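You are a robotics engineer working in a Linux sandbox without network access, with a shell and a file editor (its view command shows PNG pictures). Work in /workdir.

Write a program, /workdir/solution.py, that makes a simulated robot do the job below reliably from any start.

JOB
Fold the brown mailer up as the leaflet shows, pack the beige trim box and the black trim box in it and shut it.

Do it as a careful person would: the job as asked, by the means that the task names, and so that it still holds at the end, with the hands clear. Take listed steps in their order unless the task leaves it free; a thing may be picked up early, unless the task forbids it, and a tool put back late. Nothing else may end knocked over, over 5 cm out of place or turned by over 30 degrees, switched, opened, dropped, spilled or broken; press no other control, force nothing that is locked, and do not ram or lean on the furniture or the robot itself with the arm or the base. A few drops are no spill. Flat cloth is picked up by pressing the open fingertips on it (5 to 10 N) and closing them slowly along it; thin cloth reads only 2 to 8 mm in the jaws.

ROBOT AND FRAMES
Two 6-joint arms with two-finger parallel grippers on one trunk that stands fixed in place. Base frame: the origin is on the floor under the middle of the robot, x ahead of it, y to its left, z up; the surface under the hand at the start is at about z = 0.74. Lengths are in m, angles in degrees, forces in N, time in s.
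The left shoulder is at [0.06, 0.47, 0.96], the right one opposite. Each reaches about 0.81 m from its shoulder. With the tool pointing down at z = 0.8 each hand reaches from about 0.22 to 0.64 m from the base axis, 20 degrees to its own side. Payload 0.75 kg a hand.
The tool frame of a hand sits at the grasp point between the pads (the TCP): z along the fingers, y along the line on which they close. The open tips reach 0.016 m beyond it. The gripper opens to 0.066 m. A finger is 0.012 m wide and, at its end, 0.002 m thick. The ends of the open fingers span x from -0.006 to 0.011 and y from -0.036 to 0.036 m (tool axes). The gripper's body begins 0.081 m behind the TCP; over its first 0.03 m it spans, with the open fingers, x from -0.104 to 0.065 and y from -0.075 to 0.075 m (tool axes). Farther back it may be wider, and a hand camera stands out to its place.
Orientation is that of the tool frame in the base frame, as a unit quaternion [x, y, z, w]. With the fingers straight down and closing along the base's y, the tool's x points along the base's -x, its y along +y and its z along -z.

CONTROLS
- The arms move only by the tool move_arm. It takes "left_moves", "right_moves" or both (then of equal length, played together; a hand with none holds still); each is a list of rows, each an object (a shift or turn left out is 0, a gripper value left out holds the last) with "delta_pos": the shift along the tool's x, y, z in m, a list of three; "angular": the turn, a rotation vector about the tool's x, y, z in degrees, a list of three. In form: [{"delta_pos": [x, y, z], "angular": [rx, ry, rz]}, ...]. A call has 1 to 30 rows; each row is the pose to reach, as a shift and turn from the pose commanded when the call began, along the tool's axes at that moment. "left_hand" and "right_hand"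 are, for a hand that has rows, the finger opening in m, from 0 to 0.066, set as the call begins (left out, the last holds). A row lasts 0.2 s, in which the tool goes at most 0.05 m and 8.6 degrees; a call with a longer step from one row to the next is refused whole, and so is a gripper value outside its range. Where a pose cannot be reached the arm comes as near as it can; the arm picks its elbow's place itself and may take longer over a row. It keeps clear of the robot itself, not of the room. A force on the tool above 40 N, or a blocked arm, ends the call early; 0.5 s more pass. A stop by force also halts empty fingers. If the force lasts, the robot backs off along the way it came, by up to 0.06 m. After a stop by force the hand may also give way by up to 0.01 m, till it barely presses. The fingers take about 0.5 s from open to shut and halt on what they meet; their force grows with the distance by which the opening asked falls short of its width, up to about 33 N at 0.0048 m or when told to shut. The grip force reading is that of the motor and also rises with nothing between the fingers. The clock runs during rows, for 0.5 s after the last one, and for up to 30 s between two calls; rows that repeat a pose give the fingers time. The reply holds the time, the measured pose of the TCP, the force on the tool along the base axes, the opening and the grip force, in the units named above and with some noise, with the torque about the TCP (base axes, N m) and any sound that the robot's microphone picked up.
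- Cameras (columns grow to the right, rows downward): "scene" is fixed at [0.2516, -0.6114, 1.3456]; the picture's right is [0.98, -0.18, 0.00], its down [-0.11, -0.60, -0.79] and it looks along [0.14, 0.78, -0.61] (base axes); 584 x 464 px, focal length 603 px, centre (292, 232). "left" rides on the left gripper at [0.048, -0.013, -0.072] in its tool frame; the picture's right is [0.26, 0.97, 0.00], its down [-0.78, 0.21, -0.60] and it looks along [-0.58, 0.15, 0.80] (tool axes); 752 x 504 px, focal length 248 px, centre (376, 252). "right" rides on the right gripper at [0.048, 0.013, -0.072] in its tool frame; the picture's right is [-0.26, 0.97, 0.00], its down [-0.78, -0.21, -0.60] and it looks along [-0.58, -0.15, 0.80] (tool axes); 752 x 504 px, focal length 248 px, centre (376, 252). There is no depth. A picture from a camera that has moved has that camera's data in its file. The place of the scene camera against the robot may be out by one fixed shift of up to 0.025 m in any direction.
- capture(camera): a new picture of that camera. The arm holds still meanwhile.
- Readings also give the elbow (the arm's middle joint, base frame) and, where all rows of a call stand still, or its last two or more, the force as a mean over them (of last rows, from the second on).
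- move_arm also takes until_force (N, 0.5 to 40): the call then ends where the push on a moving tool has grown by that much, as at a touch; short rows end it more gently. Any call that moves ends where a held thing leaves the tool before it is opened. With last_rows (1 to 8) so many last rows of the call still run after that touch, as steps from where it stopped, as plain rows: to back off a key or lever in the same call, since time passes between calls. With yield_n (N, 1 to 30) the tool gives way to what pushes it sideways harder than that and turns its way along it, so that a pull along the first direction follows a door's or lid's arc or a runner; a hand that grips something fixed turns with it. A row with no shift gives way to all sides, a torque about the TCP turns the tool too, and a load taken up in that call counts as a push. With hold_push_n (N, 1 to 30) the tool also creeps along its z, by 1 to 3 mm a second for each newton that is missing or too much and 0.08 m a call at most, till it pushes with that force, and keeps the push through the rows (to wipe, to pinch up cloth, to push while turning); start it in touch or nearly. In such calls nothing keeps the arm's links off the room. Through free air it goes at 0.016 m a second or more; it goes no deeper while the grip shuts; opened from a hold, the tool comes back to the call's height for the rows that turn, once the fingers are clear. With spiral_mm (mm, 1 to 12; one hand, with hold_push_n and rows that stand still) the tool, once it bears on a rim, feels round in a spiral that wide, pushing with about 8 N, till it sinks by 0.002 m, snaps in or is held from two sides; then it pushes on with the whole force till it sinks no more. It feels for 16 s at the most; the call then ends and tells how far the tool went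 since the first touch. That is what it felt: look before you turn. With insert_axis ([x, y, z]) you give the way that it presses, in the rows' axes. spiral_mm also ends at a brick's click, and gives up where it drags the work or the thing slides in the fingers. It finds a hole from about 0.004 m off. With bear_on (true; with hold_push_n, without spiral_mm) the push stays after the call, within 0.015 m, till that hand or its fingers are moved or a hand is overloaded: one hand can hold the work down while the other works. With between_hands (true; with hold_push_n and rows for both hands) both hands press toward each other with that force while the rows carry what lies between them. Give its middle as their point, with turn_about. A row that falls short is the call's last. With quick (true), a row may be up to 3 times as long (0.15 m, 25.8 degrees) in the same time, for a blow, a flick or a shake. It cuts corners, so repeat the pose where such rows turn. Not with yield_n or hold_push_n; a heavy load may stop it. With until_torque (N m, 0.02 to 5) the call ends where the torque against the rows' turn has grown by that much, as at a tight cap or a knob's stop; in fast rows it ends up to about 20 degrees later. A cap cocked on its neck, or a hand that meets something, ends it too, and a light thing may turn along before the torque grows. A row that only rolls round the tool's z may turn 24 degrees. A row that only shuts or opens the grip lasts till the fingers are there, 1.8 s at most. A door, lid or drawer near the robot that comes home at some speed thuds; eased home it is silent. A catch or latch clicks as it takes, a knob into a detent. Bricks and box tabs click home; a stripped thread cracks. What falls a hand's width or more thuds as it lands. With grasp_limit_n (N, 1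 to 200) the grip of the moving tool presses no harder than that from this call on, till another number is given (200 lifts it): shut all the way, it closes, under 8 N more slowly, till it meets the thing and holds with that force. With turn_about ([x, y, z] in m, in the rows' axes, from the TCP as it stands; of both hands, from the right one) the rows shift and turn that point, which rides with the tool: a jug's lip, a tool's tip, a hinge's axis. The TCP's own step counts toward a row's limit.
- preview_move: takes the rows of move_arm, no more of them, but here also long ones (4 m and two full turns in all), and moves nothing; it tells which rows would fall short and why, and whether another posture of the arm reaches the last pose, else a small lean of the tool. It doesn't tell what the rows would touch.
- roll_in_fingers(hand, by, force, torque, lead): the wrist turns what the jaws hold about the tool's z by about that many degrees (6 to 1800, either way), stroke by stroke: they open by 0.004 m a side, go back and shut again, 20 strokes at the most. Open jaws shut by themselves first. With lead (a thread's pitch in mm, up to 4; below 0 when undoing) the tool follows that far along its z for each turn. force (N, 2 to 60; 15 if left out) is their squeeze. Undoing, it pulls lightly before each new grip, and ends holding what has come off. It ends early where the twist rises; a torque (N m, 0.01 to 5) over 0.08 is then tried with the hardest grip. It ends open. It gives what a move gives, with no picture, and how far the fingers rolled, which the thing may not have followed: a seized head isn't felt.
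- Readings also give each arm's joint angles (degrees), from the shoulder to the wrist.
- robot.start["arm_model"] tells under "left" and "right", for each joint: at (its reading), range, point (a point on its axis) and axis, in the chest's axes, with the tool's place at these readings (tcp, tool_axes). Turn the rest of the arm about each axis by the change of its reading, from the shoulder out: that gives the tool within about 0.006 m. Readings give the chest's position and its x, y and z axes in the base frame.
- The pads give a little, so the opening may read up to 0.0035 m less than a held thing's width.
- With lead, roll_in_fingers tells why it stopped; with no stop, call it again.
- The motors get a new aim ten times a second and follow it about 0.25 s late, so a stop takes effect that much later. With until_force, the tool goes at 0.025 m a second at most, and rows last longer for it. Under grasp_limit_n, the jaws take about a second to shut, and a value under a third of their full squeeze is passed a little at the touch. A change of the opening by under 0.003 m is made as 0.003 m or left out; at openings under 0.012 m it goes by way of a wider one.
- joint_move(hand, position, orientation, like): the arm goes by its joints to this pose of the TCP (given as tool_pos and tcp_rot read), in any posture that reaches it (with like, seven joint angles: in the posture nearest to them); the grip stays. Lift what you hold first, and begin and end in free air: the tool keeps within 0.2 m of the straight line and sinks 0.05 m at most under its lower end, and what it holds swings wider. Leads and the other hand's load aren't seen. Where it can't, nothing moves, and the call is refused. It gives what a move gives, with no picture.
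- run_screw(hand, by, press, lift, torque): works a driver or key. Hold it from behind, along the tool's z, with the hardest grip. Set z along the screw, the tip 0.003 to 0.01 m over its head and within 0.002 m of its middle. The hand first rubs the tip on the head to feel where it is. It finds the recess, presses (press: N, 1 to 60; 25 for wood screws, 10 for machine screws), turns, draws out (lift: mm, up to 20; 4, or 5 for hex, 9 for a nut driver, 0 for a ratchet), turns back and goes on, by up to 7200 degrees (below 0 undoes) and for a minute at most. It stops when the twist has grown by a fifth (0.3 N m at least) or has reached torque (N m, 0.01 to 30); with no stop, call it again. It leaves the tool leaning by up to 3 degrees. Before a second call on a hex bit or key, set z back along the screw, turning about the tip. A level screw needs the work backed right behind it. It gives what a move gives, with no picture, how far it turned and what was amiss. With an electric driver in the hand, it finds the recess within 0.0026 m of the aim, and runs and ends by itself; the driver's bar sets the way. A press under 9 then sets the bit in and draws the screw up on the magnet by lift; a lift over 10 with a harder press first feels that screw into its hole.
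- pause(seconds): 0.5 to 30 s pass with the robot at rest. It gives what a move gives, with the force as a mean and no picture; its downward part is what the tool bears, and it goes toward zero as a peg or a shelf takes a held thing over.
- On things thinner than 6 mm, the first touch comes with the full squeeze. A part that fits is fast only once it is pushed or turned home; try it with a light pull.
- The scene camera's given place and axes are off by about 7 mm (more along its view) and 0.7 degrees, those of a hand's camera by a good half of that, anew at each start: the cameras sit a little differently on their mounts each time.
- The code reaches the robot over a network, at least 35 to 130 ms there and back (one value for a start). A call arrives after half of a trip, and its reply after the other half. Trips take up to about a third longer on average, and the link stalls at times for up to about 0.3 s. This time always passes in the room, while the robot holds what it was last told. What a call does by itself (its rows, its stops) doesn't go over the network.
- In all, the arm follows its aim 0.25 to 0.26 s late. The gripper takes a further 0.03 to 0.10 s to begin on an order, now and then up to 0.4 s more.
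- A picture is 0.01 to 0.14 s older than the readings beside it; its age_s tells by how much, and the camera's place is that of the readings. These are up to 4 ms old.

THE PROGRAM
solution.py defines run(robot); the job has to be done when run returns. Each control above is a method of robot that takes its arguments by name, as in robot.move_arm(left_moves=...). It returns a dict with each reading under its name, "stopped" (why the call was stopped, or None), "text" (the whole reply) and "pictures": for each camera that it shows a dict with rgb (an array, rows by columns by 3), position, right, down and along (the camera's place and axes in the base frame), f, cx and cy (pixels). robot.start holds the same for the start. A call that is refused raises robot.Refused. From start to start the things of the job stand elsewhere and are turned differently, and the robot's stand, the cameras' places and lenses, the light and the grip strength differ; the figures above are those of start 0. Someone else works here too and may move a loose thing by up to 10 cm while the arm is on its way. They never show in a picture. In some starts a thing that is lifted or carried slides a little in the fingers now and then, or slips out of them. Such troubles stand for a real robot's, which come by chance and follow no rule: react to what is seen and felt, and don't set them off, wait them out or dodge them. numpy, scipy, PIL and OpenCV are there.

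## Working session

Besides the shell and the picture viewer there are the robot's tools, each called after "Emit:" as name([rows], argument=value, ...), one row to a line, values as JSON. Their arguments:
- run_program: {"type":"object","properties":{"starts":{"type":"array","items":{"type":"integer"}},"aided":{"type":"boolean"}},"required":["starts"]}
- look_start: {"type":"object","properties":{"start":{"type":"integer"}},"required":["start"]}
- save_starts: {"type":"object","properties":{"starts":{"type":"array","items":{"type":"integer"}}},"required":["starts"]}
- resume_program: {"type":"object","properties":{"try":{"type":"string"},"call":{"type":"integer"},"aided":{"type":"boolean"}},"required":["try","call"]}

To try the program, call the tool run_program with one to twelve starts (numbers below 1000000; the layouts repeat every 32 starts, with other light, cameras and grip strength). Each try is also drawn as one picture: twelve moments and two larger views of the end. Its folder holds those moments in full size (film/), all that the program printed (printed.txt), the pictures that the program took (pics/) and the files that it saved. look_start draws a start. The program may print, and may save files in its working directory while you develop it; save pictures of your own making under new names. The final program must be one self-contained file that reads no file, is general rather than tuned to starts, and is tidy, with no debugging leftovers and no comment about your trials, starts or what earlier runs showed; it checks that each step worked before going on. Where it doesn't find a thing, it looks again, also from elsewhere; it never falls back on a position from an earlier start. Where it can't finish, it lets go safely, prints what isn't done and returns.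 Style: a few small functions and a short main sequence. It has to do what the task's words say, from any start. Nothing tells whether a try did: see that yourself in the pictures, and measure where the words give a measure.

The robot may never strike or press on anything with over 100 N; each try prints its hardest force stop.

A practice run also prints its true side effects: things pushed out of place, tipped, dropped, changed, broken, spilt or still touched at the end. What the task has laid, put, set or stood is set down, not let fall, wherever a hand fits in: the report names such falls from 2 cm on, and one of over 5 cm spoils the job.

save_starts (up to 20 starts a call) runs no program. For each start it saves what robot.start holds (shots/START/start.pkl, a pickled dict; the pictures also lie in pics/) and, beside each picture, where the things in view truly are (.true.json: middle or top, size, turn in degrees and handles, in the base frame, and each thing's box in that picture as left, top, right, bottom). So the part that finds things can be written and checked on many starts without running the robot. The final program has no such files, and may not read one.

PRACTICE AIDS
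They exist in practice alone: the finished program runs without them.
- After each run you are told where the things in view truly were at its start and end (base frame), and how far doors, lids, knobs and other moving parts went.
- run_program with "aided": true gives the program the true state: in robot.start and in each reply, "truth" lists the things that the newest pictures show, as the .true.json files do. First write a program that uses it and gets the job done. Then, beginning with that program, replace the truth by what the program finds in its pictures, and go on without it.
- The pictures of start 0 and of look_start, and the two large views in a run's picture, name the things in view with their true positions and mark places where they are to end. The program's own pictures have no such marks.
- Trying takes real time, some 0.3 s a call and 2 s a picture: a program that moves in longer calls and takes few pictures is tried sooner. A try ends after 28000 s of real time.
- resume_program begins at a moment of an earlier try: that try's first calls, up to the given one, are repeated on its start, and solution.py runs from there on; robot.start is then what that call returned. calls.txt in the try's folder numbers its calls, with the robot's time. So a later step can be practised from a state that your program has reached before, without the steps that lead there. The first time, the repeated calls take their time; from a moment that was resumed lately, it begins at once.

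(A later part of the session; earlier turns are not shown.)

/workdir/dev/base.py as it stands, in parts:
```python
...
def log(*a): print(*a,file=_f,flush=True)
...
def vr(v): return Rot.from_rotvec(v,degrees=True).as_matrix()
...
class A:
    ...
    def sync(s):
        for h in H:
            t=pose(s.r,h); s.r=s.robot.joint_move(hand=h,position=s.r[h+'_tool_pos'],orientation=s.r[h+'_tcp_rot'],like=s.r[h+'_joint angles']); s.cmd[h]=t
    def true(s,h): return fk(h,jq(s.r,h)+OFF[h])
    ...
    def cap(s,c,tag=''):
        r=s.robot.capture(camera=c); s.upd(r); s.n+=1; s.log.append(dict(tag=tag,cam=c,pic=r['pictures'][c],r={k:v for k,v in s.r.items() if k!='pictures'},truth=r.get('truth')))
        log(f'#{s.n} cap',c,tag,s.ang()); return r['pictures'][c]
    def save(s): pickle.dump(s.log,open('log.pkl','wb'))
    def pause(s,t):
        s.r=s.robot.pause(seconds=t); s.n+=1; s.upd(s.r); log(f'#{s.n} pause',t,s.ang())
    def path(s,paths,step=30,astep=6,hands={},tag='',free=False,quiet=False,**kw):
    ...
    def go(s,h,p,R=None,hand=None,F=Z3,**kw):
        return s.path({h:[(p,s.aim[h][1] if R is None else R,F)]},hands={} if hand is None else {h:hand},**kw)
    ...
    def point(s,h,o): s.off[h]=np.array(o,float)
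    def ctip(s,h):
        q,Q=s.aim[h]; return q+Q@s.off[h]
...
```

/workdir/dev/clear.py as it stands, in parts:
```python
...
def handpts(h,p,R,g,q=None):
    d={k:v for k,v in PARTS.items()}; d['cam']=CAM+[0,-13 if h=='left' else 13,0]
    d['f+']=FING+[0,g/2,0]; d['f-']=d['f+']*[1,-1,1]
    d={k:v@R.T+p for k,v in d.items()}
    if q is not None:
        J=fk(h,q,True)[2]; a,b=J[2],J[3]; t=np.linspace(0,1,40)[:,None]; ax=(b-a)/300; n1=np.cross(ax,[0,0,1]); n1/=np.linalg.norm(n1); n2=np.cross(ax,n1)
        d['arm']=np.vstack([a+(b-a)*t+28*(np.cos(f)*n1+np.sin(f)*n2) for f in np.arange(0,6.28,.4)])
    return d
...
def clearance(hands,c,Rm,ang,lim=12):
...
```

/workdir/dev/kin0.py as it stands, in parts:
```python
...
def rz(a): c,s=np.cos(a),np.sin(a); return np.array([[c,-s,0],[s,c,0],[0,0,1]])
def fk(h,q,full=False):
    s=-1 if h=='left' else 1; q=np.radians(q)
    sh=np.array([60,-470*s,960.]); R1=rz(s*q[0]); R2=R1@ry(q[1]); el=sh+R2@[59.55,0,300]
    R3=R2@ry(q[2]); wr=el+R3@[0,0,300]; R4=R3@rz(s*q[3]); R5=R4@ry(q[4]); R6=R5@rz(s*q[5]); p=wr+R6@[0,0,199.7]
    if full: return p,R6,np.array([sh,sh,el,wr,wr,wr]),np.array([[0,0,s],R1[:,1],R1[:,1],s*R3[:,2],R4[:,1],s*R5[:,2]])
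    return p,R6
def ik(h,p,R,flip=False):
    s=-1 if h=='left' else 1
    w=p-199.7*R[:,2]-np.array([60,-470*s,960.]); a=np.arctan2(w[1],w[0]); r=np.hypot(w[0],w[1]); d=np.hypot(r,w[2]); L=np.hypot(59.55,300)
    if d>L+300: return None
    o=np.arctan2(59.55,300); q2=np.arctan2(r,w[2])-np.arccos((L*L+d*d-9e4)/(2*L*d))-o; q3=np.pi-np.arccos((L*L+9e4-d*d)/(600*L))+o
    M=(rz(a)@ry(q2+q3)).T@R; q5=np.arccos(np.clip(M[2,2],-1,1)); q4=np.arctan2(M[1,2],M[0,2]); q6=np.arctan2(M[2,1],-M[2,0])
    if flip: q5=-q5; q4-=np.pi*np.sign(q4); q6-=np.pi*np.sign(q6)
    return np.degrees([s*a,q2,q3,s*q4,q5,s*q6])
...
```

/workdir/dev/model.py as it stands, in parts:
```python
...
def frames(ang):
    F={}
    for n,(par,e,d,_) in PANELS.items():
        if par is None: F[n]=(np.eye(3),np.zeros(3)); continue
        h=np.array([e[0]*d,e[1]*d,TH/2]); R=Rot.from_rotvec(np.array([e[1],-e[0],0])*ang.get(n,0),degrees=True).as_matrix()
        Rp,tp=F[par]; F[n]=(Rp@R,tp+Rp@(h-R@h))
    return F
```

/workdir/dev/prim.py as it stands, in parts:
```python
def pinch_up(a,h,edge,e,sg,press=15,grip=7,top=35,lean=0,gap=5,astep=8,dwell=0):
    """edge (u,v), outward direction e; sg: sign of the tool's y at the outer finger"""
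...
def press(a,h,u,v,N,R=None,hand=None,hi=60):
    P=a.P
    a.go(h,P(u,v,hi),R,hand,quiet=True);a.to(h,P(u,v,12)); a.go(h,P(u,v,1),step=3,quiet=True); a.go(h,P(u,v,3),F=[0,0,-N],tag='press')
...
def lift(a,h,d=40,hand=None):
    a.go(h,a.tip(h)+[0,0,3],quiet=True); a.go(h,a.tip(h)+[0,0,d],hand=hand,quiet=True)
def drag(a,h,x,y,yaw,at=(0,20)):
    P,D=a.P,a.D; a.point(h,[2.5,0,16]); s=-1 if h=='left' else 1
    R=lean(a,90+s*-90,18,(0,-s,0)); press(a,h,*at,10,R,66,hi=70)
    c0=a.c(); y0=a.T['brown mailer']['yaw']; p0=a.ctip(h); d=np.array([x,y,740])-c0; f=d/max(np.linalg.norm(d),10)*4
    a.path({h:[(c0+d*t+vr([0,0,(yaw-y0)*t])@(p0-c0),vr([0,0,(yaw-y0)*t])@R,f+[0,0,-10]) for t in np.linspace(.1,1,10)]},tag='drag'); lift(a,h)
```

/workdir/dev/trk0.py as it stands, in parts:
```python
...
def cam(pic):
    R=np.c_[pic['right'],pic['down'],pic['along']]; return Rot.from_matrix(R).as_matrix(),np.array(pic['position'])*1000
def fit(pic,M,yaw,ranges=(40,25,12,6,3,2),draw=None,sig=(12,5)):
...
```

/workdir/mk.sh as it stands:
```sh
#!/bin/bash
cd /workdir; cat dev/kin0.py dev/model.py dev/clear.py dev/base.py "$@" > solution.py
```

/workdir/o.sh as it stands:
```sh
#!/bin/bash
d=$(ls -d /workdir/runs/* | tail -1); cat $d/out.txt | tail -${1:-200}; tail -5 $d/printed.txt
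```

View /workdir/pics/m.png

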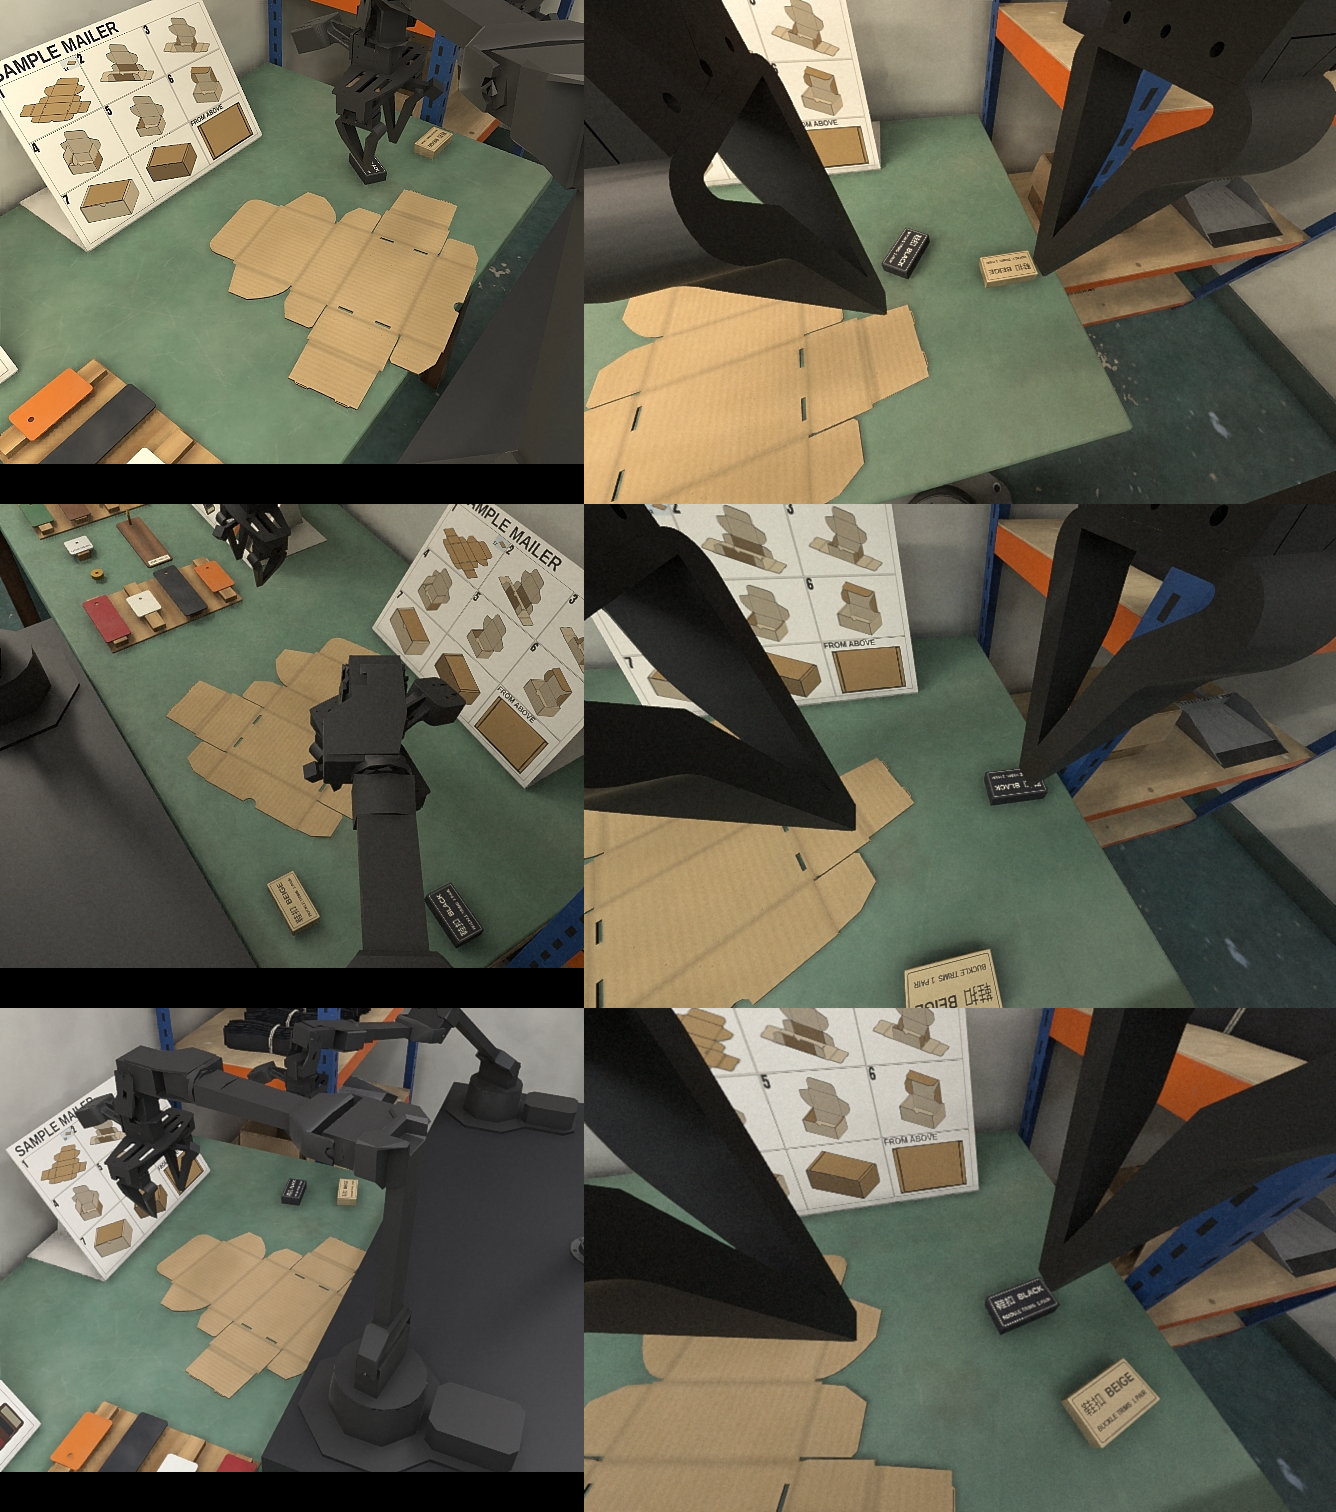

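```bash
cd /workdir && cat > t9.py <<'EOF'
import sys; sys.path.insert(0,'dev')
from trk0 import *
out={}
S=1
def top(pic,R,c,z=0):
    Y,X=np.meshgrid(np.arange(100,-600,-2.),np.arange(800,100,-2.))
    P=np.stack([X,Y,np.full_like(X,740+z)],-1)-c
    q=P@R; d=np.maximum(q[...,2],1)
    return cv2.remap(pic['rgb'],(pic['f']*q[...,0]/d+pic['cx']-.5).astype('f4'),(pic['f']*q[...,1]/d+pic['cy']-.5).astype('f4'),cv2.INTER_LINEAR)
ims=[]
for s in range(32):
    st=pickle.load(open(f'shots/{s}/start.pkl','rb')); m=None
    for c in ('scene','left','right'):
        for t in json.load(open(f'shots/{s}/pics/000_{c}.true.json'))['things']:
            if t['name']=='brown mailer': m=t
    views=[]
    for c in ('scene','right'):
        pic=st['pictures'][c]; f=fit(pic,m['centre'],m['yaw'])
        if f is None or f['n']<60: R,p=cam(pic)
        else: R=f['Rm']@f['R']; p=f['Rm']@f['c']+[m['centre'][0]*1000,m['centre'][1]*1000,740]
        views.append(top(pic,R,p))
    g=[(v[...,1].astype(int)-v[...,0]>12)&(v[...,1].astype(int)-v[...,2]>8)&(v[...,1]>70) for v in views]
    G=g[0]|g[1]; col=G[100:250].sum(0); ye=100-2*np.where(col>25)[0].max(); row=G[:,:max(30,(100-ye)//2)].sum(1); xe=800-2*np.where(row>15)[0].max()
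    b=[(v[...,2].astype(int)-v[...,0]>22)&(v[...,2].astype(int)-v[...,1]>12) for v in views]
    k=(100-ye)//2; r=[800-2*np.where(x[:,k+3:k+12].sum(1)>3)[0] for x in b]
    print(s,'edge y',ye,'front x',xe,'blank',m['centre'][:2],[(a.min(),a.max()) if len(a) else None for a in r])
    im=np.hstack(views).copy(); cv2.putText(im,str(s),(5,25),0,0.9,(255,255,255),2)
    for x in (300,400,500): cv2.line(im,(0,(800-x)//2),(700,(800-x)//2),(255,255,0),1)
    for y in (-200,-300,-400):
        for o in (0,350): cv2.line(im,(o+(100-y)//2,0),(o+(100-y)//2,350),(255,255,0),1)
    ims.append(im)
cv2.imwrite('pics/m.png',np.vstack([np.hstack([ims[i] for i in r]) for r in ((1,5),(13,26),(0,7))])[...,::-1])
EOF
python3 t9.py | sed 's/np.int64//g'
```

```text
0 edge y -330 front x 174 blank [0.292, 0.108] [None, ((374), (800))]
1 edge y -228 front x 216 blank [0.408, 0.197] [((482), (620)), ((426), (460))]
2 edge y -330 front x 242 blank [0.251, 0.039] [((426), (434)), ((376), (424))]
3 edge y -276 front x 206 blank [0.311, 0.169] [((504), (800)), None]
4 edge y -326 front x 186 blank [0.288, 0.056] [None, ((374), (800))]
5 edge y -276 front x 240 blank [0.348, 0.153] [((314), (530)), None]
6 edge y -378 front x 198 blank [0.332, 0.098] [((314), (460)), ((430), (452))]
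7 edge y -332 front x 230 blank [0.318, 0.105] [((408), (454)), ((402), (432))]
8 edge y -296 front x 246 blank [0.422, 0.2] [((486), (518)), ((444), (466))]
9 edge y -280 front x 194 blank [0.322, 0.083] [((318), (480)), ((412), (478))]
10 edge y -334 front x 216 blank [0.282, 0.125] [None, ((396), (800))]
11 edge y -382 front x 180 blank [0.296, 0.089] [((406), (442)), ((378), (800))]
12 edge y -332 front x 196 blank [0.338, 0.08] [((466), (596)), ((420), (436))]
13 edge y -230 front x 194 blank [0.311, 0.225] [((620), (648)), ((386), (800))]
14 edge y -328 front x 196 blank [0.362, 0.132] [((320), (460)), ((416), (472))]
15 edge y -330 front x 240 blank [0.331, 0.123] [((486), (532)), ((486), (526))]
16 edge y -430 front x 228 blank [0.264, 0.039] [((354), (390)), ((384), (800))]
17 edge y -378 front x 224 blank [0.256, 0.09] [None, ((388), (800))]
18 edge y -432 front x 242 blank [0.35, 0.003] [((496), (530)), ((460), (526))]
19 edge y -280 front x 204 blank [0.251, 0.096] [((218), (222)), ((394), (800))]
20 edge y -380 front x 194 blank [0.275, 0.054] [((322), (414)), ((390), (412))]
21 edge y -380 front x 192 blank [0.328, 0.049] [None, ((420), (450))]
22 edge y -278 front x 204 blank [0.342, 0.136] [((604), (638)), ((388), (420))]
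23 edge y -332 front x 240 blank [0.341, 0.137] [((498), (560)), ((518), (548))]
24 edge y -276 front x 194 blank [0.327, 0.186] [((444), (480)), ((430), (448))]
25 edge y -286 front x 220 blank [0.309, 0.178] [((440), (514)), ((436), (452))]
26 edge y -230 front x 208 blank [0.293, 0.254] [None, ((388), (800))]
27 edge y -276 front x 206 blank [0.31, 0.184] [((392), (434)), ((376), (800))]
28 edge y -278 front x 242 blank [0.398, 0.156] [((510), (618)), None]
29 edge y -228 front x 208 blank [0.276, 0.192] [((238), (432)), ((388), (426))]
30 edge y -432 front x 222 blank [0.321, -0.024] [((452), (600)), ((396), (472))]
31 edge y -334 front x 206 blank [0.356, 0.139] [((272), (346)), ((390), (800))]
```

View /workdir/pics/m.png

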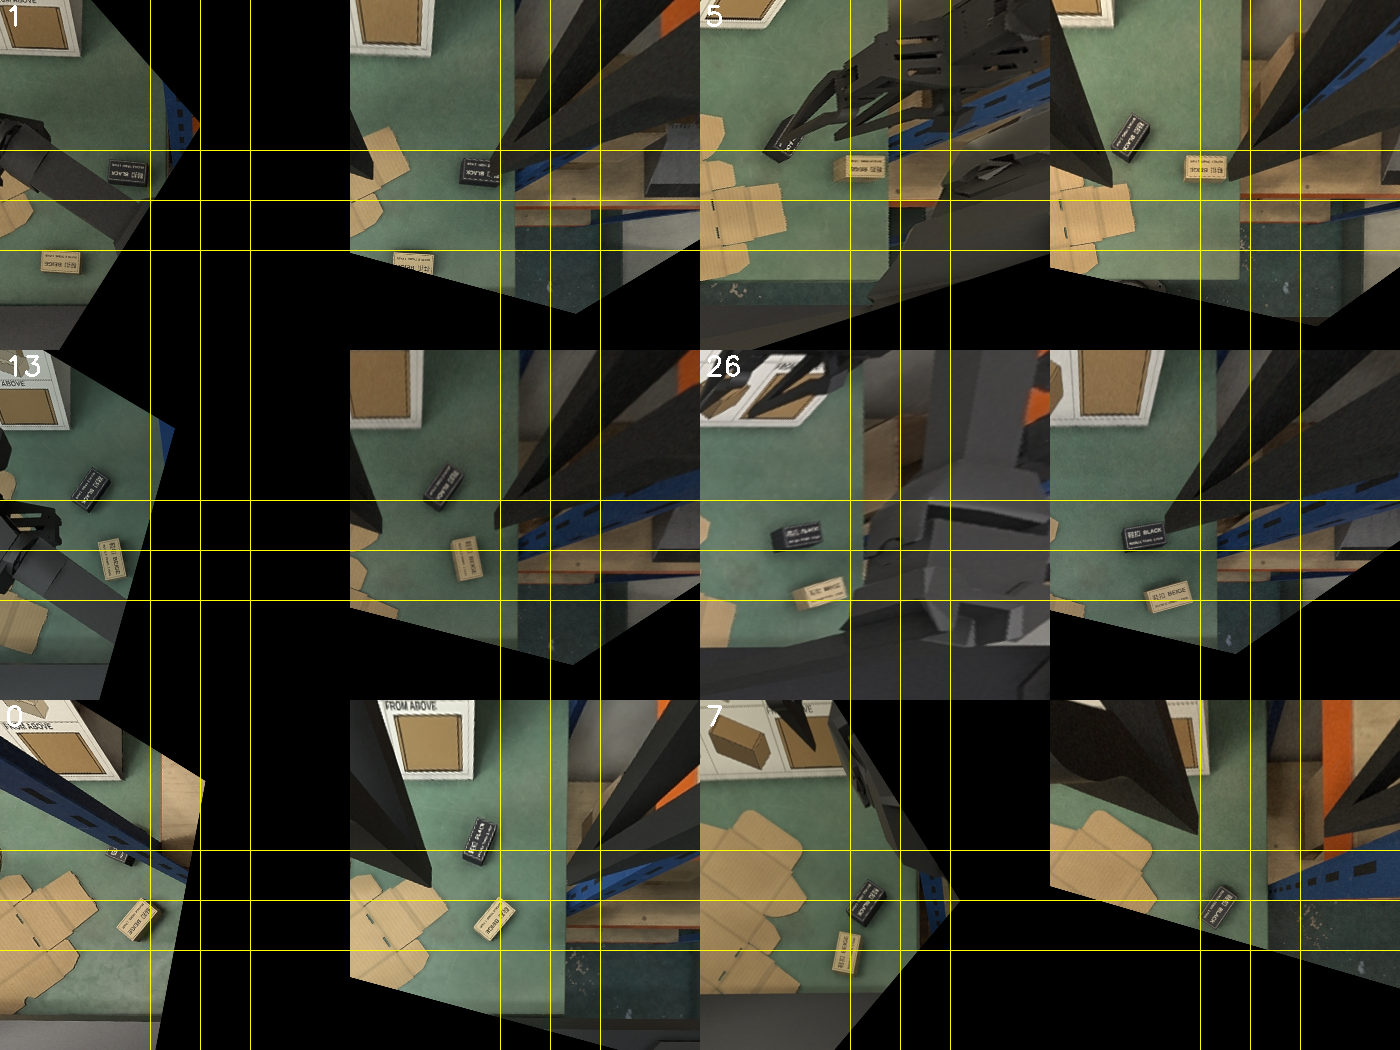

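```bash
cd /workdir && cat > ev.py <<'EOF'
exec(''.join(open(f'/workdir/dev/{n}.py').read() for n in ('kin0','model','clear')))
def cs(a): return np.cos(np.radians(a)),np.sin(np.radians(a))
def tool(z,y):
    z=np.array(z,float);z/=np.linalg.norm(z);y=np.array(y,float);y=y-z*(y@z);y/=np.linalg.norm(y)
    return np.c_[np.cross(y,z),y,z]
def lean(az,t,y):
    (c,s),(ct,st)=cs(az),cs(t); return tool([-c*st,-s*st,-ct],y)
RM=rz(-np.pi/2)
def ev(tag,ang,*hs,xc=360,ycs=(60,150),lim=10):
    """hs: (hand, tip, R, opening, finger sign)"""
    s=f'{tag:12}'; far={}
    for yc in ycs:
        c=np.array([xc,yc,740.]); pts={}
        for h,tip,R,g,sg in hs:
            Rw=RM@R; p=c+RM@tip-Rw@[2.5,sg*g/2,16]; q=ik(h,p,Rw)
            if q is None: s+=f' {h[0]}:UNREACH'
            else: s+=f' {h[0]}:q3={q[2]:.0f},{q[3]:.0f},{q[4]:.0f},{q[5]:.0f}'
            pts[h]=handpts(h,p,Rw,g,q)
            if h=='right' and yc>=100:
                a=np.vstack(list(pts[h].values())); d=np.hypot(np.maximum(380-a[:,0],0),np.maximum(a[:,1]-(yc-395),0)).min()
                if d<50: far['up']=d
        for k,v in clearance(pts,c,RM,ang,lim).items(): far[k]=min(v,far.get(k,99))
        s+=' |'
    print(s,' '.join(f'{k}:{v:.0f}' for k,v in far.items()))
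def pt(ang,name,u,v,w=0):
    R,t=frames(ang)[name]; return R@[u,v,w]+t
EOF
cat > t10.py <<'EOF'
from ev import *
print('back stage 1')
hold=('right',(25,-10,2),lean(-25,32,(0,-1,0)),0,0)
for th,u in ((0,-142),(0,-95),(20,-88),(45,-72),(75,-68),(90,-68),(105,-68)):
    c,s=cs(th); ang={'back':th,'bearL':35*c if u>-100 else 17}
    ev(f'{th}',ang,('left',pt(ang,'back',u,103,0)+[0,0,2*(th==0)],lean(180-12*s,60,(0,s,-c)),66,1),hold,xc=335)
print('stage 2')
hold=('right',(165,0,2),lean(0,20,(0,-1,0)),66,0)
for th,az,t in ((55,150,60),(75,155,60),(90,160,55),(110,165,50),(130,175,45),(155,180,40)):
    ang={'back':th,'bearL':10}
    ev(f'{th}',ang,('left',pt(ang,'back',-68,108,-2),lean(az,t,(0,1,0)),0,0),hold,xc=335)
EOF
python3 t10.py
```

```text
back stage 1
0            l:q3=108,86,57,-56 r:q3=93,8,13,-32 | l:q3=111,76,63,-59 r:q3=65,-2,27,-19 | r.f+/base:-1 r.f-/base:-0
0            l:q3=105,90,54,-53 r:q3=93,8,13,-32 | l:q3=110,82,60,-58 r:q3=65,-2,27,-19 | l.f+/bearL:4 r.f+/base:-1 r.f-/base:-0
20           l:q3=106,87,56,-74 r:q3=93,8,13,-32 | l:q3=112,78,62,-79 r:q3=65,-2,27,-19 | l.f+/bearL:1 l.f+/back:1 l.f+/wingL:9 r.f+/base:-1 r.f-/base:-0
45           l:q3=107,84,57,-97 r:q3=93,8,13,-32 | l:q3=114,76,63,-103 r:q3=65,-2,27,-19 | l.f+/back:-1 l.f+/bearL:-1 l.f+/wingL:-1 r.f+/base:-1 r.f-/base:-0
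75           l:q3=112,84,58,-125 r:q3=93,8,13,-32 | l:q3=118,75,64,-131 r:q3=65,-2,27,-19 | l.rail/wingL:3 l.f+/back:0 l.f+/lid:2 l.f+/bearL:2 l.f+/wingL:2 r.f+/base:-1 r.f-/base:-0
90           l:q3=115,85,58,-140 r:q3=93,8,13,-32 | l:q3=121,76,63,-146 r:q3=65,-2,27,-19 | l.rail/wingL:6 l.f+/back:0 l.f+/lid:3 l.f+/bearL:4 l.f+/wingL:5 r.f+/base:-1 r.f-/base:-0
105          l:q3=118,88,57,-158 r:q3=93,8,13,-32 | l:q3=124,77,63,-163 r:q3=65,-2,27,-19 | l.f+/back:0 l.f+/lid:6 l.f+/bearL:6 l.f+/wingL:7 r.rail/wingR:-1 r.rail/lid:-0 r.f+/base:-1 r.f-/base:-0
stage 2
55           l:q3=82,62,75,-116 r:q3=108,31,27,-69 | l:q3=89,57,79,-123 r:q3=89,21,34,-51 | l.rail/wingL:-1 l.f+/back:-0 l.f+/lid:-1 l.f+/bearL:9 l.f+/wingL:-1 l.f-/back:-1 l.f-/lid:-1 l.f-/wingL:-1 l.f-/bearL:-1 r.f+/topR:2 r.f+/innerR:-0 r.f-/innerR:-0 r.f-/topR:8
75           l:q3=92,67,70,-121 r:q3=108,31,27,-69 | l:q3=99,61,75,-128 r:q3=89,21,34,-51 | l.rail/wingL:2 l.f+/back:1 l.f+/lid:2 l.f+/wingL:6 l.f+/bearL:9 l.f-/back:-1 l.f-/lid:-1 l.f-/wingL:-1 l.f-/bearL:-0 r.f+/topR:2 r.f+/innerR:-0 r.f-/innerR:-0 r.f-/topR:2
90           l:q3=100,69,61,-121 r:q3=108,31,27,-69 | l:q3=108,63,66,-129 r:q3=89,21,34,-51 | l.rail/wingL:1 l.f+/back:2 l.f+/lid:5 l.f+/bearL:7 l.f+/wingL:9 l.f-/back:-1 l.f-/lid:-1 l.f-/bearL:-1 l.f-/wingL:-1 r.f+/topR:2 r.f+/innerR:-0 r.f-/innerR:-0 r.f-/topR:2
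110          l:q3=108,71,52,-122 r:q3=108,31,27,-69 | l:q3=116,65,57,-130 r:q3=89,21,34,-51 | l.rail/wingL:4 l.f+/back:1 l.f+/lid:7 l.f+/bearL:7 l.f-/back:-1 l.f-/lid:2 l.f-/wingL:1 l.f-/bearL:-0 r.d405/wingR:0 r.f+/topR:2 r.f+/innerR:-0 r.f-/innerR:-0 r.f-/topR:2
130          l:q3=117,79,40,-127 r:q3=108,31,27,-69 | l:q3=126,74,46,-136 r:q3=89,21,34,-51 | l.rail/wingL:10 l.f+/back:-0 l.f+/bearL:6 l.f-/back:-1 l.f-/lid:3 l.f-/bearL:-0 l.f-/wingL:2 r.f+/topR:2 r.f+/innerR:-0 r.f-/innerR:-0 r.f-/topR:2
155          l:q3=121,84,32,-129 r:q3=108,31,27,-69 | l:q3=131,81,37,-141 r:q3=89,21,34,-51 | l.f+/back:-0 l.f+/bearL:7 l.f-/back:-0 l.f-/lid:7 l.f-/bearL:4 l.f-/wingL:5 r.f+/topR:2 r.f+/innerR:-0 r.f-/innerR:-0 r.f-/topR:2
```

```bash
cd /workdir && cat > t10.py <<'EOF'
from ev import *
for az,t,y in ((150,60,(0,1,0)),(140,60,(0,1,0)),(160,60,(0,1,0)),(150,62,(0,.5,-.87)),(150,62,(0,1,-.5)),(145,60,(0,-.5,-.87)),(160,60,(0,-.5,-.87))):
  for th,d in ((58,20),(58,3),(80,3)):
    ang={'back':th,'bearL':15}
    ev(f'{az} {y[1:]} {th} {d}',ang,('left',pt(ang,'back',-75,106,-d),lean(az,t,y),0,0),xc=335,ycs=(150,))
EOF
python3 t10.py
```

```text
150 (1, 0) 58 20 l:q3=86,56,81,-123 | l.rail/wingL:6 l.f-/wingL:-1
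150 (1, 0) 58 3 l:q3=91,56,79,-124 | l.rail/wingL:1 l.f+/back:1 l.f+/lid:1 l.f+/wingL:1 l.f+/bearL:6 l.f-/back:-1 l.f-/bearL:-0 l.f-/wingL:-1
150 (1, 0) 80 3 l:q3=96,57,78,-126 | l.f+/back:2 l.f+/lid:5 l.f+/wingL:6 l.f+/bearL:8 l.f-/back:0 l.f-/lid:0 l.f-/bearL:1 l.f-/wingL:-1
140 (1, 0) 58 20 l:q3=76,50,89,-116 | l.rail/wingL:4 l.f-/wingL:0
140 (1, 0) 58 3 l:q3=81,50,87,-117 | l.rail/wingL:-1 l.d405/tuck:5 l.f+/back:1 l.f+/lid:2 l.f+/bearL:8 l.f+/wingL:3 l.f-/back:-1 l.f-/lid:-1 l.f-/bearL:-1 l.f-/wingL:-1
140 (1, 0) 80 3 l:q3=87,50,86,-119 | l.f+/back:2 l.f+/lid:7 l.f+/bearL:9 l.f+/wingL:8 l.f-/back:1 l.f-/lid:1 l.f-/bearL:3 l.f-/wingL:1
160 (1, 0) 58 20 l:q3=95,63,73,-131 | l.rail/wingL:8 l.f-/back:9 l.f-/wingL:-1
160 (1, 0) 58 3 l:q3=99,63,72,-132 | l.rail/wingL:3 l.f+/back:-0 l.f+/bearL:4 l.f+/lid:3 l.f+/wingL:-1 l.f-/back:-1 l.f-/bearL:-1 l.f-/wingL:-0
160 (1, 0) 80 3 l:q3=104,64,71,-133 | l.f+/back:2 l.f+/lid:7 l.f+/wingL:4 l.f+/bearL:6 l.f-/back:-0 l.f-/lid:0 l.f-/wingL:-1 l.f-/bearL:-1
150 (0.5, -0.87) 58 20 l:q3=85,57,82,-76 | l.rail/wingL:-0 l.rail/table:9 l.f-/wingL:3
150 (0.5, -0.87) 58 3 l:q3=89,57,81,-77 | l.rail/wingL:-1 l.f+/back:1 l.f+/bearL:2 l.f+/lid:8 l.f+/wingL:8 l.f-/back:-1 l.f-/lid:3 l.f-/bearL:-1 l.f-/wingL:-1
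150 (0.5, -0.87) 80 3 l:q3=95,58,80,-79 | l.rail/wingL:7 l.f+/back:-0 l.f+/bearL:2 l.f-/back:-1 l.f-/bearL:-1 l.f-/wingL:0 l.f-/lid:8
150 (1, -0.5) 58 20 l:q3=85,57,82,-102 | l.rail/wingL:4 l.f-/wingL:1
150 (1, -0.5) 58 3 l:q3=90,57,81,-103 | l.rail/wingL:1 l.f+/back:3 l.f+/lid:4 l.f+/bearL:5 l.f+/wingL:4 l.f-/back:-1 l.f-/lid:1 l.f-/bearL:-1 l.f-/wingL:-1
150 (1, -0.5) 80 3 l:q3=95,58,80,-105 | l.rail/wingL:7 l.f+/back:2 l.f+/bearL:5 l.f+/lid:9 l.f-/back:-1 l.f-/bearL:0 l.f-/lid:3 l.f-/wingL:1
145 (-0.5, -0.87) 58 20 l:q3=80,53,85,-15 | l.rail/wingL:3 l.cam/wingL:4 l.f-/wingL:2
145 (-0.5, -0.87) 58 3 l:q3=85,53,83,-16 | l.rail/wingL:-0 l.cam/wingL:7 l.f+/back:-0 l.f+/bearL:-1 l.f+/wingL:3 l.f-/back:-0 l.f-/lid:6 l.f-/bearL:-0 l.f-/wingL:-1
145 (-0.5, -0.87) 80 3 l:q3=91,53,82,-18 | l.cam/wingL:3 l.f+/back:-0 l.f+/bearL:-1 l.f+/wingL:3 l.f-/back:-1 l.f-/bearL:4 l.f-/wingL:0
160 (-0.5, -0.87) 58 20 l:q3=94,63,73,-16 | l.rail/wingL:-0 l.f+/bearL:10 l.f+/wingL:8 l.f-/back:9 l.f-/wingL:-1
160 (-0.5, -0.87) 58 3 l:q3=99,63,72,-17 | l.rail/wingL:0 l.f+/back:-1 l.f+/bearL:-1 l.f+/wingL:6 l.f-/back:-0 l.f-/bearL:-0 l.f-/wingL:-1
160 (-0.5, -0.87) 80 3 l:q3=104,64,71,-19 | l.rail/wingL:9 l.cam/wingL:7 l.f+/back:-1 l.f+/bearL:-1 l.f+/wingL:4 l.f-/back:-0 l.f-/bearL:2 l.f-/wingL:-1
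```

```bash
cd /workdir && python3 - <<'EOF'
s=open('dev/prim.py').read()
s=s[:s.index('def drag(')]
s+='''def via(a,h,*poses,hand=None,free=True,tag='via'):
    q=ik(h,*a.aim[h]); out=[]
    for p,R in poses:
        q2=ik(h,p-R@a.off[h],R)
        if q2 is None: log('UNREACH',p); raise SystemExit
        for t in np.linspace(0,1,int(abs(q2-q).max()/4)+2)[1:]:
            x,X=fk(h,q+(q2-q)*t); out.append((x+X@a.off[h],X))
        q=q2
    a.path({h:out},hands={} if hand is None else {h:hand},free=free,tag=tag,step=45,astep=8)
def drag(a,x,y,yaw,N=5):
    P,D=a.P,a.D; at={'left':(-130,0),'right':(150,0)}; R={'left':lean(a,200,15,(0,1,0)),'right':lean(a,-20,22,(0,-1,0))}
    for h in H: a.point(h,[2.5,0,16]); via(a,h,(P(*at[h],50),R[h]),hand=0)
    a.path({h:[(P(*at[h],12),R[h])] for h in H},free=True,quiet=True); a.path({h:[(P(*at[h],2),R[h])] for h in H},step=3,quiet=True)
    a.path({h:[(P(*at[h],2),R[h],[0,0,-N])] for h in H},tag='press')
    c0=a.c(); y0=a.T['brown mailer']['yaw']; p0={h:a.ctip(h) for h in H}; d=np.array([x,y,740])-c0
    def to(h,t): return c0+d*t+vr([0,0,(yaw-y0)*t])@(p0[h]-c0)
    a.path({h:[(to(h,t),R[h],(to(h,t)-to(h,t-.1))/np.linalg.norm(to(h,t)-to(h,t-.1))*N*.5+[0,0,-N]) for t in np.linspace(.25,1,4)] for h in H},tag='drag',step=40)
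    a.path({h:[(a.tip(h)+[0,0,40],R[h])] for h in H},tag='up')
'''
open('dev/prim.py','w').write(s)
EOF
cat > dev/e12.py <<'EOF'
def run(robot):
    a=A(robot); P,D=a.P,a.D
    drag(a,335,100,-90)
    via(a,'left',(P(-100,80,70),lean(a,180,0,(-1,0,0))))
    pinch_up(a,'left',(-133.5,82),(-1,0),1,16,8,38,astep=8); log('set',a.A['bearL'])
    a.point('left',[2.5,33,16]); via(a,'left',(P(-170,100,40),lean(a,180,60,(-1,0,0))))
    via(a,'right',(P(25,-15,50),lean(a,-30,27,(0,-1,0)))); press(a,'right',25,-15,20,hi=30)
    def at(th,u,r,az=0,t=60,roll=None): c,s=cs(th); c2,s2=cs(min(th,100)); return P(u,54.1+r*c+1.5*s,r*s+1.3-1.3*c),lean(a,180-az,t,(0,s2,-c2))
    a.to('left',P(-142,102,10)); a.go('left',P(-142,102,2),step=3,tag='down'); a.go('left',P(-95,103,3),step=8,tag='in')
    for th,u in ((10,-93),(20,-88),(30,-82),(45,-75),(60,-73),(75,-73),(90,-73),(102,-73)):
        a.path({'left':[at(th,u,49,12*np.sin(np.radians(th)))]},tag=str(th))
    a.pause(1)
    a.path({'left':[at(t,-73,49,11) for t in (80,60,48)]},tag='back')
    lift(a,'right'); via(a,'right',(P(165,0,40),lean(a,-10,15,(0,-1,0))),hand=66); press(a,'right',165,0,22,hi=30)
    for th in (75,90,105,120,132): a.path({'left':[at(th,-73,49,10)]},tag=str(th))
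    a.pause(1)
    a.path({'left':[at(t,-73,49,11) for t in (110,90,75,62)]},tag='back')
    a.path({'left':[at(62,-160,75,11)]},tag='out')
    a.cap('scene'); a.save()
EOF
./mk.sh dev/prim.py dev/e12.py
```

```text
(no output)
```

Emit:
run_program(starts=[18], aided=true)

```text
start 18: the program ran to its end; ended at 103 s after 59 calls; force stops 0; side effects: ml box right inner is still touched; picture: runs/032_start18/film.png
truly, at the start (base frame, m): brown mailer middle [0.35, 0.003, 0.741], turned -99.0 degrees; trim box middle [0.355, -0.294, 0.75], turned -82.0 degrees; brown mailer inside top [0.354, 0.003, 0.743], turned -99.0 degrees; trim box middle [0.471, -0.305, 0.75], turned 148.0 degrees; brown mailer front wall middle [0.265, 0.017, 0.741], turned to 0.0 degrees (shut 90.0, open 0.0); brown mailer back wall middle [0.434, -0.01, 0.741], turned to -0.0 degrees (shut 90.0, open 0.0); brown mailer left outer wall middle [0.368, 0.122, 0.741], turned to -0.0 degrees (shut 90.0, open 0.0); brown mailer right outer wall middle [0.331, -0.115, 0.741], turned to -0.0 degrees (shut 90.0, open 0.0); brown mailer left front ear middle [0.283, 0.124, 0.741], turned to -0.0 degrees (shut 90.0, open 0.0); brown mailer left back ear middle [0.449, 0.098, 0.741], turned to 0.0 degrees (shut 90.0, open 0.0); brown mailer right front ear middle [0.25, -0.091, 0.741], turned to -0.0 degrees (shut 90.0, open 0.0); brown mailer right back ear middle [0.416, -0.117, 0.741], turned to 0.0 degrees (shut 90.0, open 0.0); brown mailer left wall top middle [0.373, 0.156, 0.741], turned to 0.0 degrees (shut 90.0, open 0.0); brown mailer right wall top middle [0.326, -0.15, 0.741], turned to 0.0 degrees (shut 90.0, open 0.0); brown mailer lid middle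 [0.517, -0.023, 0.741], turned to -0.0 degrees (shut 90.0, open 0.0); brown mailer left inner wall middle [0.379, 0.19, 0.741], turned to 0.0 degrees (shut 90.0, open 0.0)
truly, at the end (base frame, m): brown mailer middle [0.344, 0.08, 0.742], turned -92.0 degrees; trim box middle [0.355, -0.294, 0.75], turned -82.0 degrees; brown mailer inside top [0.348, 0.08, 0.743], turned -92.0 degrees; trim box middle [0.471, -0.305, 0.75], turned 148.0 degrees; brown mailer right wall top middle [0.338, -0.075, 0.741], turned to -0.3 degrees (shut 90.0, open 0.0); brown mailer right inner wall middle [0.336, -0.109, 0.741], turned to 0.4 degrees (shut 90.0, open 0.0); brown mailer right outer wall middle [0.339, -0.04, 0.742], turned to -0.0 degrees (shut 90.0, open 0.0); brown mailer right back ear middle [0.424, -0.032, 0.742], turned to 0.0 degrees (shut 90.0, open 0.0); brown mailer left back ear middle [0.432, 0.178, 0.759], turned to 46.7 degrees (shut 90.0, open 0.0); brown mailer right front ear middle [0.256, -0.025, 0.742], turned to 0.0 degrees (shut 90.0, open 0.0); brown mailer left inner wall middle [0.352, 0.269, 0.742], turned to -0.0 degrees (shut 90.0, open 0.0); brown mailer left wall top middle [0.35, 0.235, 0.742], turned to 0.5 degrees (shut 90.0, open 0.0); brown mailer left outer wall middle [0.349, 0.2, 0.742], turned to 0.0 degrees (shut 90.0, open 0.0); brown mailer left lid wing middle [0.518, 0.173, 0.742], turned to 0.1 degrees (shut 90.0, open 0.0); brown mailer right lid wing middle [0.509, -0.027, 0.742], turned to 0.0 degrees (shut 90.0, open 0.0); brown mailer left front ear middle [0.264, 0.192, 0.742], turned to 0.1 degrees (shut 90.0, open 0.0)
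truly, parts that move: brown mailer front wall turns from 90 (shut) to 0 (open) degrees: 0 at the start, 0 to 0 on the way, 0 at the end; brown mailer back wall turns from 90 (shut) to 0 (open) degrees: -0 at the start, -0 to 6.2 on the way, -0 at the end; brown mailer left outer wall turns from 90 (shut) to 0 (open) degrees: -0 at the start, -0 to -0 on the way, 0 at the end; brown mailer right outer wall turns from 90 (shut) to 0 (open) degrees: -0 at the start, -0 to -0 on the way, -0 at the end; brown mailer left front ear turns from 90 (shut) to 0 (open) degrees: -0 at the start, -0 to 0.1 on the way, 0.1 at the end; brown mailer left back ear turns from 90 (shut) to 0 (open) degrees: 0 at the start, 0 to 101 on the way, 46.7 at the end; brown mailer right front ear turns from 90 (shut) to 0 (open) degrees: -0 at the start, -0 to -0 on the way, 0 at the end; brown mailer right back ear turns from 90 (shut) to 0 (open) degrees: 0 at the start, 0 to 0 on the way, 0 at the end
```

```bash
cd /workdir && ./o.sh 70
```

```text
#1 via l (-122 1 53) e(1 -1 -1) F(5 7 -3) W-0.4 g0.0 M=350,3,741/-99 | 
#2 via l (-130 -2 48) e(0 -2 -2) F(5 7 -5) W-0.1 g0.0  | 
#3 via r (153 3 50) e(3 3 -0) F(-1 1 4) W1.8 g0.0 q(11 14 -44)  | 
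#6 press l (-128 1 3) e(2 1 1) F(-0 1 12) W-0.2 M=350,4,742/-99 | 
#6 press r (152 0 3) e(2 0 1) F(4 -1 11) W0.8 q(22 7 -55)  | l.f+/outerL:-0 l.f-/outerL:-0 r.f+/outerR:1 r.f+/topR:-1 r.f+/innerR:1 r.f-/outerR:1 r.f-/topR:-1 r.f-/innerR:1
#7 drag l (-141 -16 4) e(4 0 2) F(6 5 2) W-2.6 M=344,84,741/-93 | 
#7 drag r (139 2 3) e(5 4 1) F(10 -2 11) W3.8  | l.f+/outerL:0 l.f-/outerL:0 r.f+/outerR:-1 r.f-/outerR:-1
#8 up l (-139 -16 46) e(1 0 2) F(-1 1 -5) W0.8 M=344,85,742/-93 | 
#8 up r (143 -2 39) e(3 -4 -4) F(-7 4 -5) W-0.3  | 
#9 via l (-101 81 71) e(-1 1 1) F(-6 -7 1) W0.9  | 
#17 shut 16 8 38 5 8 l (-85 86 1) e(1 1 -1) F(1 1 17) W-0.8 g60.5 M=343,86,742/-92 | l.f+/bearL:-0 l.f-/back:-1
#18 up l (-73 86 1) e(-0 2 -1) F(-5 -3 18) W-0.2 g52.8 bearL=44 M=344,86,742/-92 | l.f+/bearL:-0 l.f-/back:0
set 18.0
#21 via l (-166 96 40) e(3 -4 -1) F(1 2 3) W-1.6 bearL=18 M=344,80,741/-92 | 
#22 via r (27 -17 46) e(2 -2 -4) F(8 -3 1) W0.5  | 
#28 press r (24 -15 2) e(-1 0 -1) F(-6 2 20) W0.6  | 
#30 down l (-141 103 3) e(1 1 1) F(-0 -6 4) W-0.8  | 
#31 in l (-98 105 4) e(-3 2 1) F(-4 -6 4) W0.5 bearL=25 | l.f+/bearL:1
#32 10 l (-97 104 6) e(-4 1 -3) F(1 7 -7) W0.7 bearL=30 | l.f+/bearL:-0
#33 20 l (-96 104 12) e(-8 3 -5) F(-1 8 -8) W2.2 back=5 bearL=40 | l.f+/bearL:-1
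#34 30 l (-91 102 20) e(-9 4 -4) F(-0 9 -8) W2.4 back=6 bearL=70 | l.f+/bearL:-1
#35 45 l (-79 93 34) e(-4 4 -1) F(1 7 -5) W1.3 back=0 bearL=99 | l.f+/bearL:-0
#36 60 l (-77 83 42) e(-4 3 -1) F(1 7 -5) W1.0 bearL=101 | l.f+/bearL:-1
#37 75 l (-76 71 48) e(-3 3 -0) F(1 8 -6) W0.7 bearL=100 | l.f+/bearL:-1
#38 90 l (-76 60 50) e(-3 4 -0) F(0 8 -5) W0.6  | l.f+/bearL:-0
#39 102 l (-74 47 49) e(-1 2 -0) F(1 6 -6) W-0.1 bearL=55 | 
#40 pause 1 
#41 back l (-72 88 38) e(1 0 2) F(-1 -7 3) W-1.1 bearL=50 | l.f+/bearL:-1
#44 via r (163 -0 38) e(-2 -0 -2) F(-7 4 -5) W0.1 g65.7 M=344,80,742/-92 | l.f+/bearL:-0
#50 press r (163 2 4) e(-2 2 1) F(-7 7 24) W0.5 g64.8  | l.f+/bearL:-0 r.f+/topR:1 r.f+/innerR:-0 r.f-/innerR:1
#51 75 l (-74 70 48) e(-1 2 -0) F(1 6 -6) W-0.2 bearL=47 | r.f+/topR:1 r.f+/innerR:-0 r.f-/innerR:1
#52 90 l (-74 58 49) e(-1 2 -1) F(1 7 -6) W-0.1  | r.f+/topR:1 r.f+/innerR:-0 r.f-/innerR:1
#53 105 l (-74 46 49) e(-1 3 0) F(2 5 -6) W-0.2  | r.f+/topR:1 r.f+/innerR:-1 r.f-/innerR:1
#54 120 l (-73 33 45) e(-0 2 0) F(1 6 -6) W-0.4 q(89 61 -157)  | r.f+/topR:1 r.f+/innerR:-1 r.f-/innerR:1
#55 132 l (-72 24 40) e(2 1 2) F(-0 3 3) W-1.1 q(90 61 -159)  | r.f+/topR:1 r.f+/innerR:-1 r.f-/innerR:1
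#56 pause 1 
#57 back l (-72 78 45) e(2 -0 1) F(-1 -7 4) W-1.6  | r.f+/topR:1 r.f+/innerR:-1 r.f-/innerR:1
#58 out l (-160 91 65) e(0 0 -2) F(1 6 -6) W-1.1  | r.f+/topR:1 r.f+/innerR:-1 r.f-/innerR:1
#59 cap scene  
```

```bash
cd /workdir && cat > dev/e13.py <<'EOF'
def run(robot):
    a=A(robot); P,D=a.P,a.D; a.sync(); a.F['right']=np.array([0,0,-20.]); a.point('left',[2.5,33,16])
    def at(th,u,r,az=0,t=60,N=0,push=0): c,s=cs(th); c2,s2=cs(min(th,100)); return P(u,54.1+r*c+1.5*s,r*s+1.3-1.3*c),lean(a,180-az,t,(0,s2,-c2)),D(push,-s*N,c*N)
    a.go('left',P(-95,103,2),lean(a,180,60,(-1,0,0)),step=8,tag='in')
    for u,w,f in ((-87,2,2),(-80,3,4),(-72,5,5),(-68,8,5)): a.go('left',P(u,103,w),F=D(f,0,0),step=4,tag=f'in {u}')
    for th,u in ((20,-68),(30,-68),(45,-70),(60,-72),(75,-73),(90,-73),(102,-73)):
        a.path({'left':[at(th,u,49,12*np.sin(np.radians(th)),N=2,push=2*(th<50))]},tag=str(th))
    a.pause(1)
    a.path({'left':[at(t,-73,49,11) for t in (80,60,48)]},tag='back')
    if a.A['back']<30: return
    lift(a,'right'); via(a,'right',(P(165,0,40),lean(a,-10,10,(0,-1,0))),hand=66); press(a,'right',165,0,22,hi=30)
    for th in (75,90,105,120,132): a.path({'left':[at(th,-73,49,10,N=2)]},tag=str(th))
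    a.pause(1)
    a.path({'left':[at(t,-73,49,11) for t in (110,90,75,62)]},tag='back')
    a.path({'left':[at(62,-160,75,11)]},tag='out')
    a.cap('scene'); a.save()
EOF
./mk.sh dev/prim.py dev/e13.py
```

```text
(no output)
```

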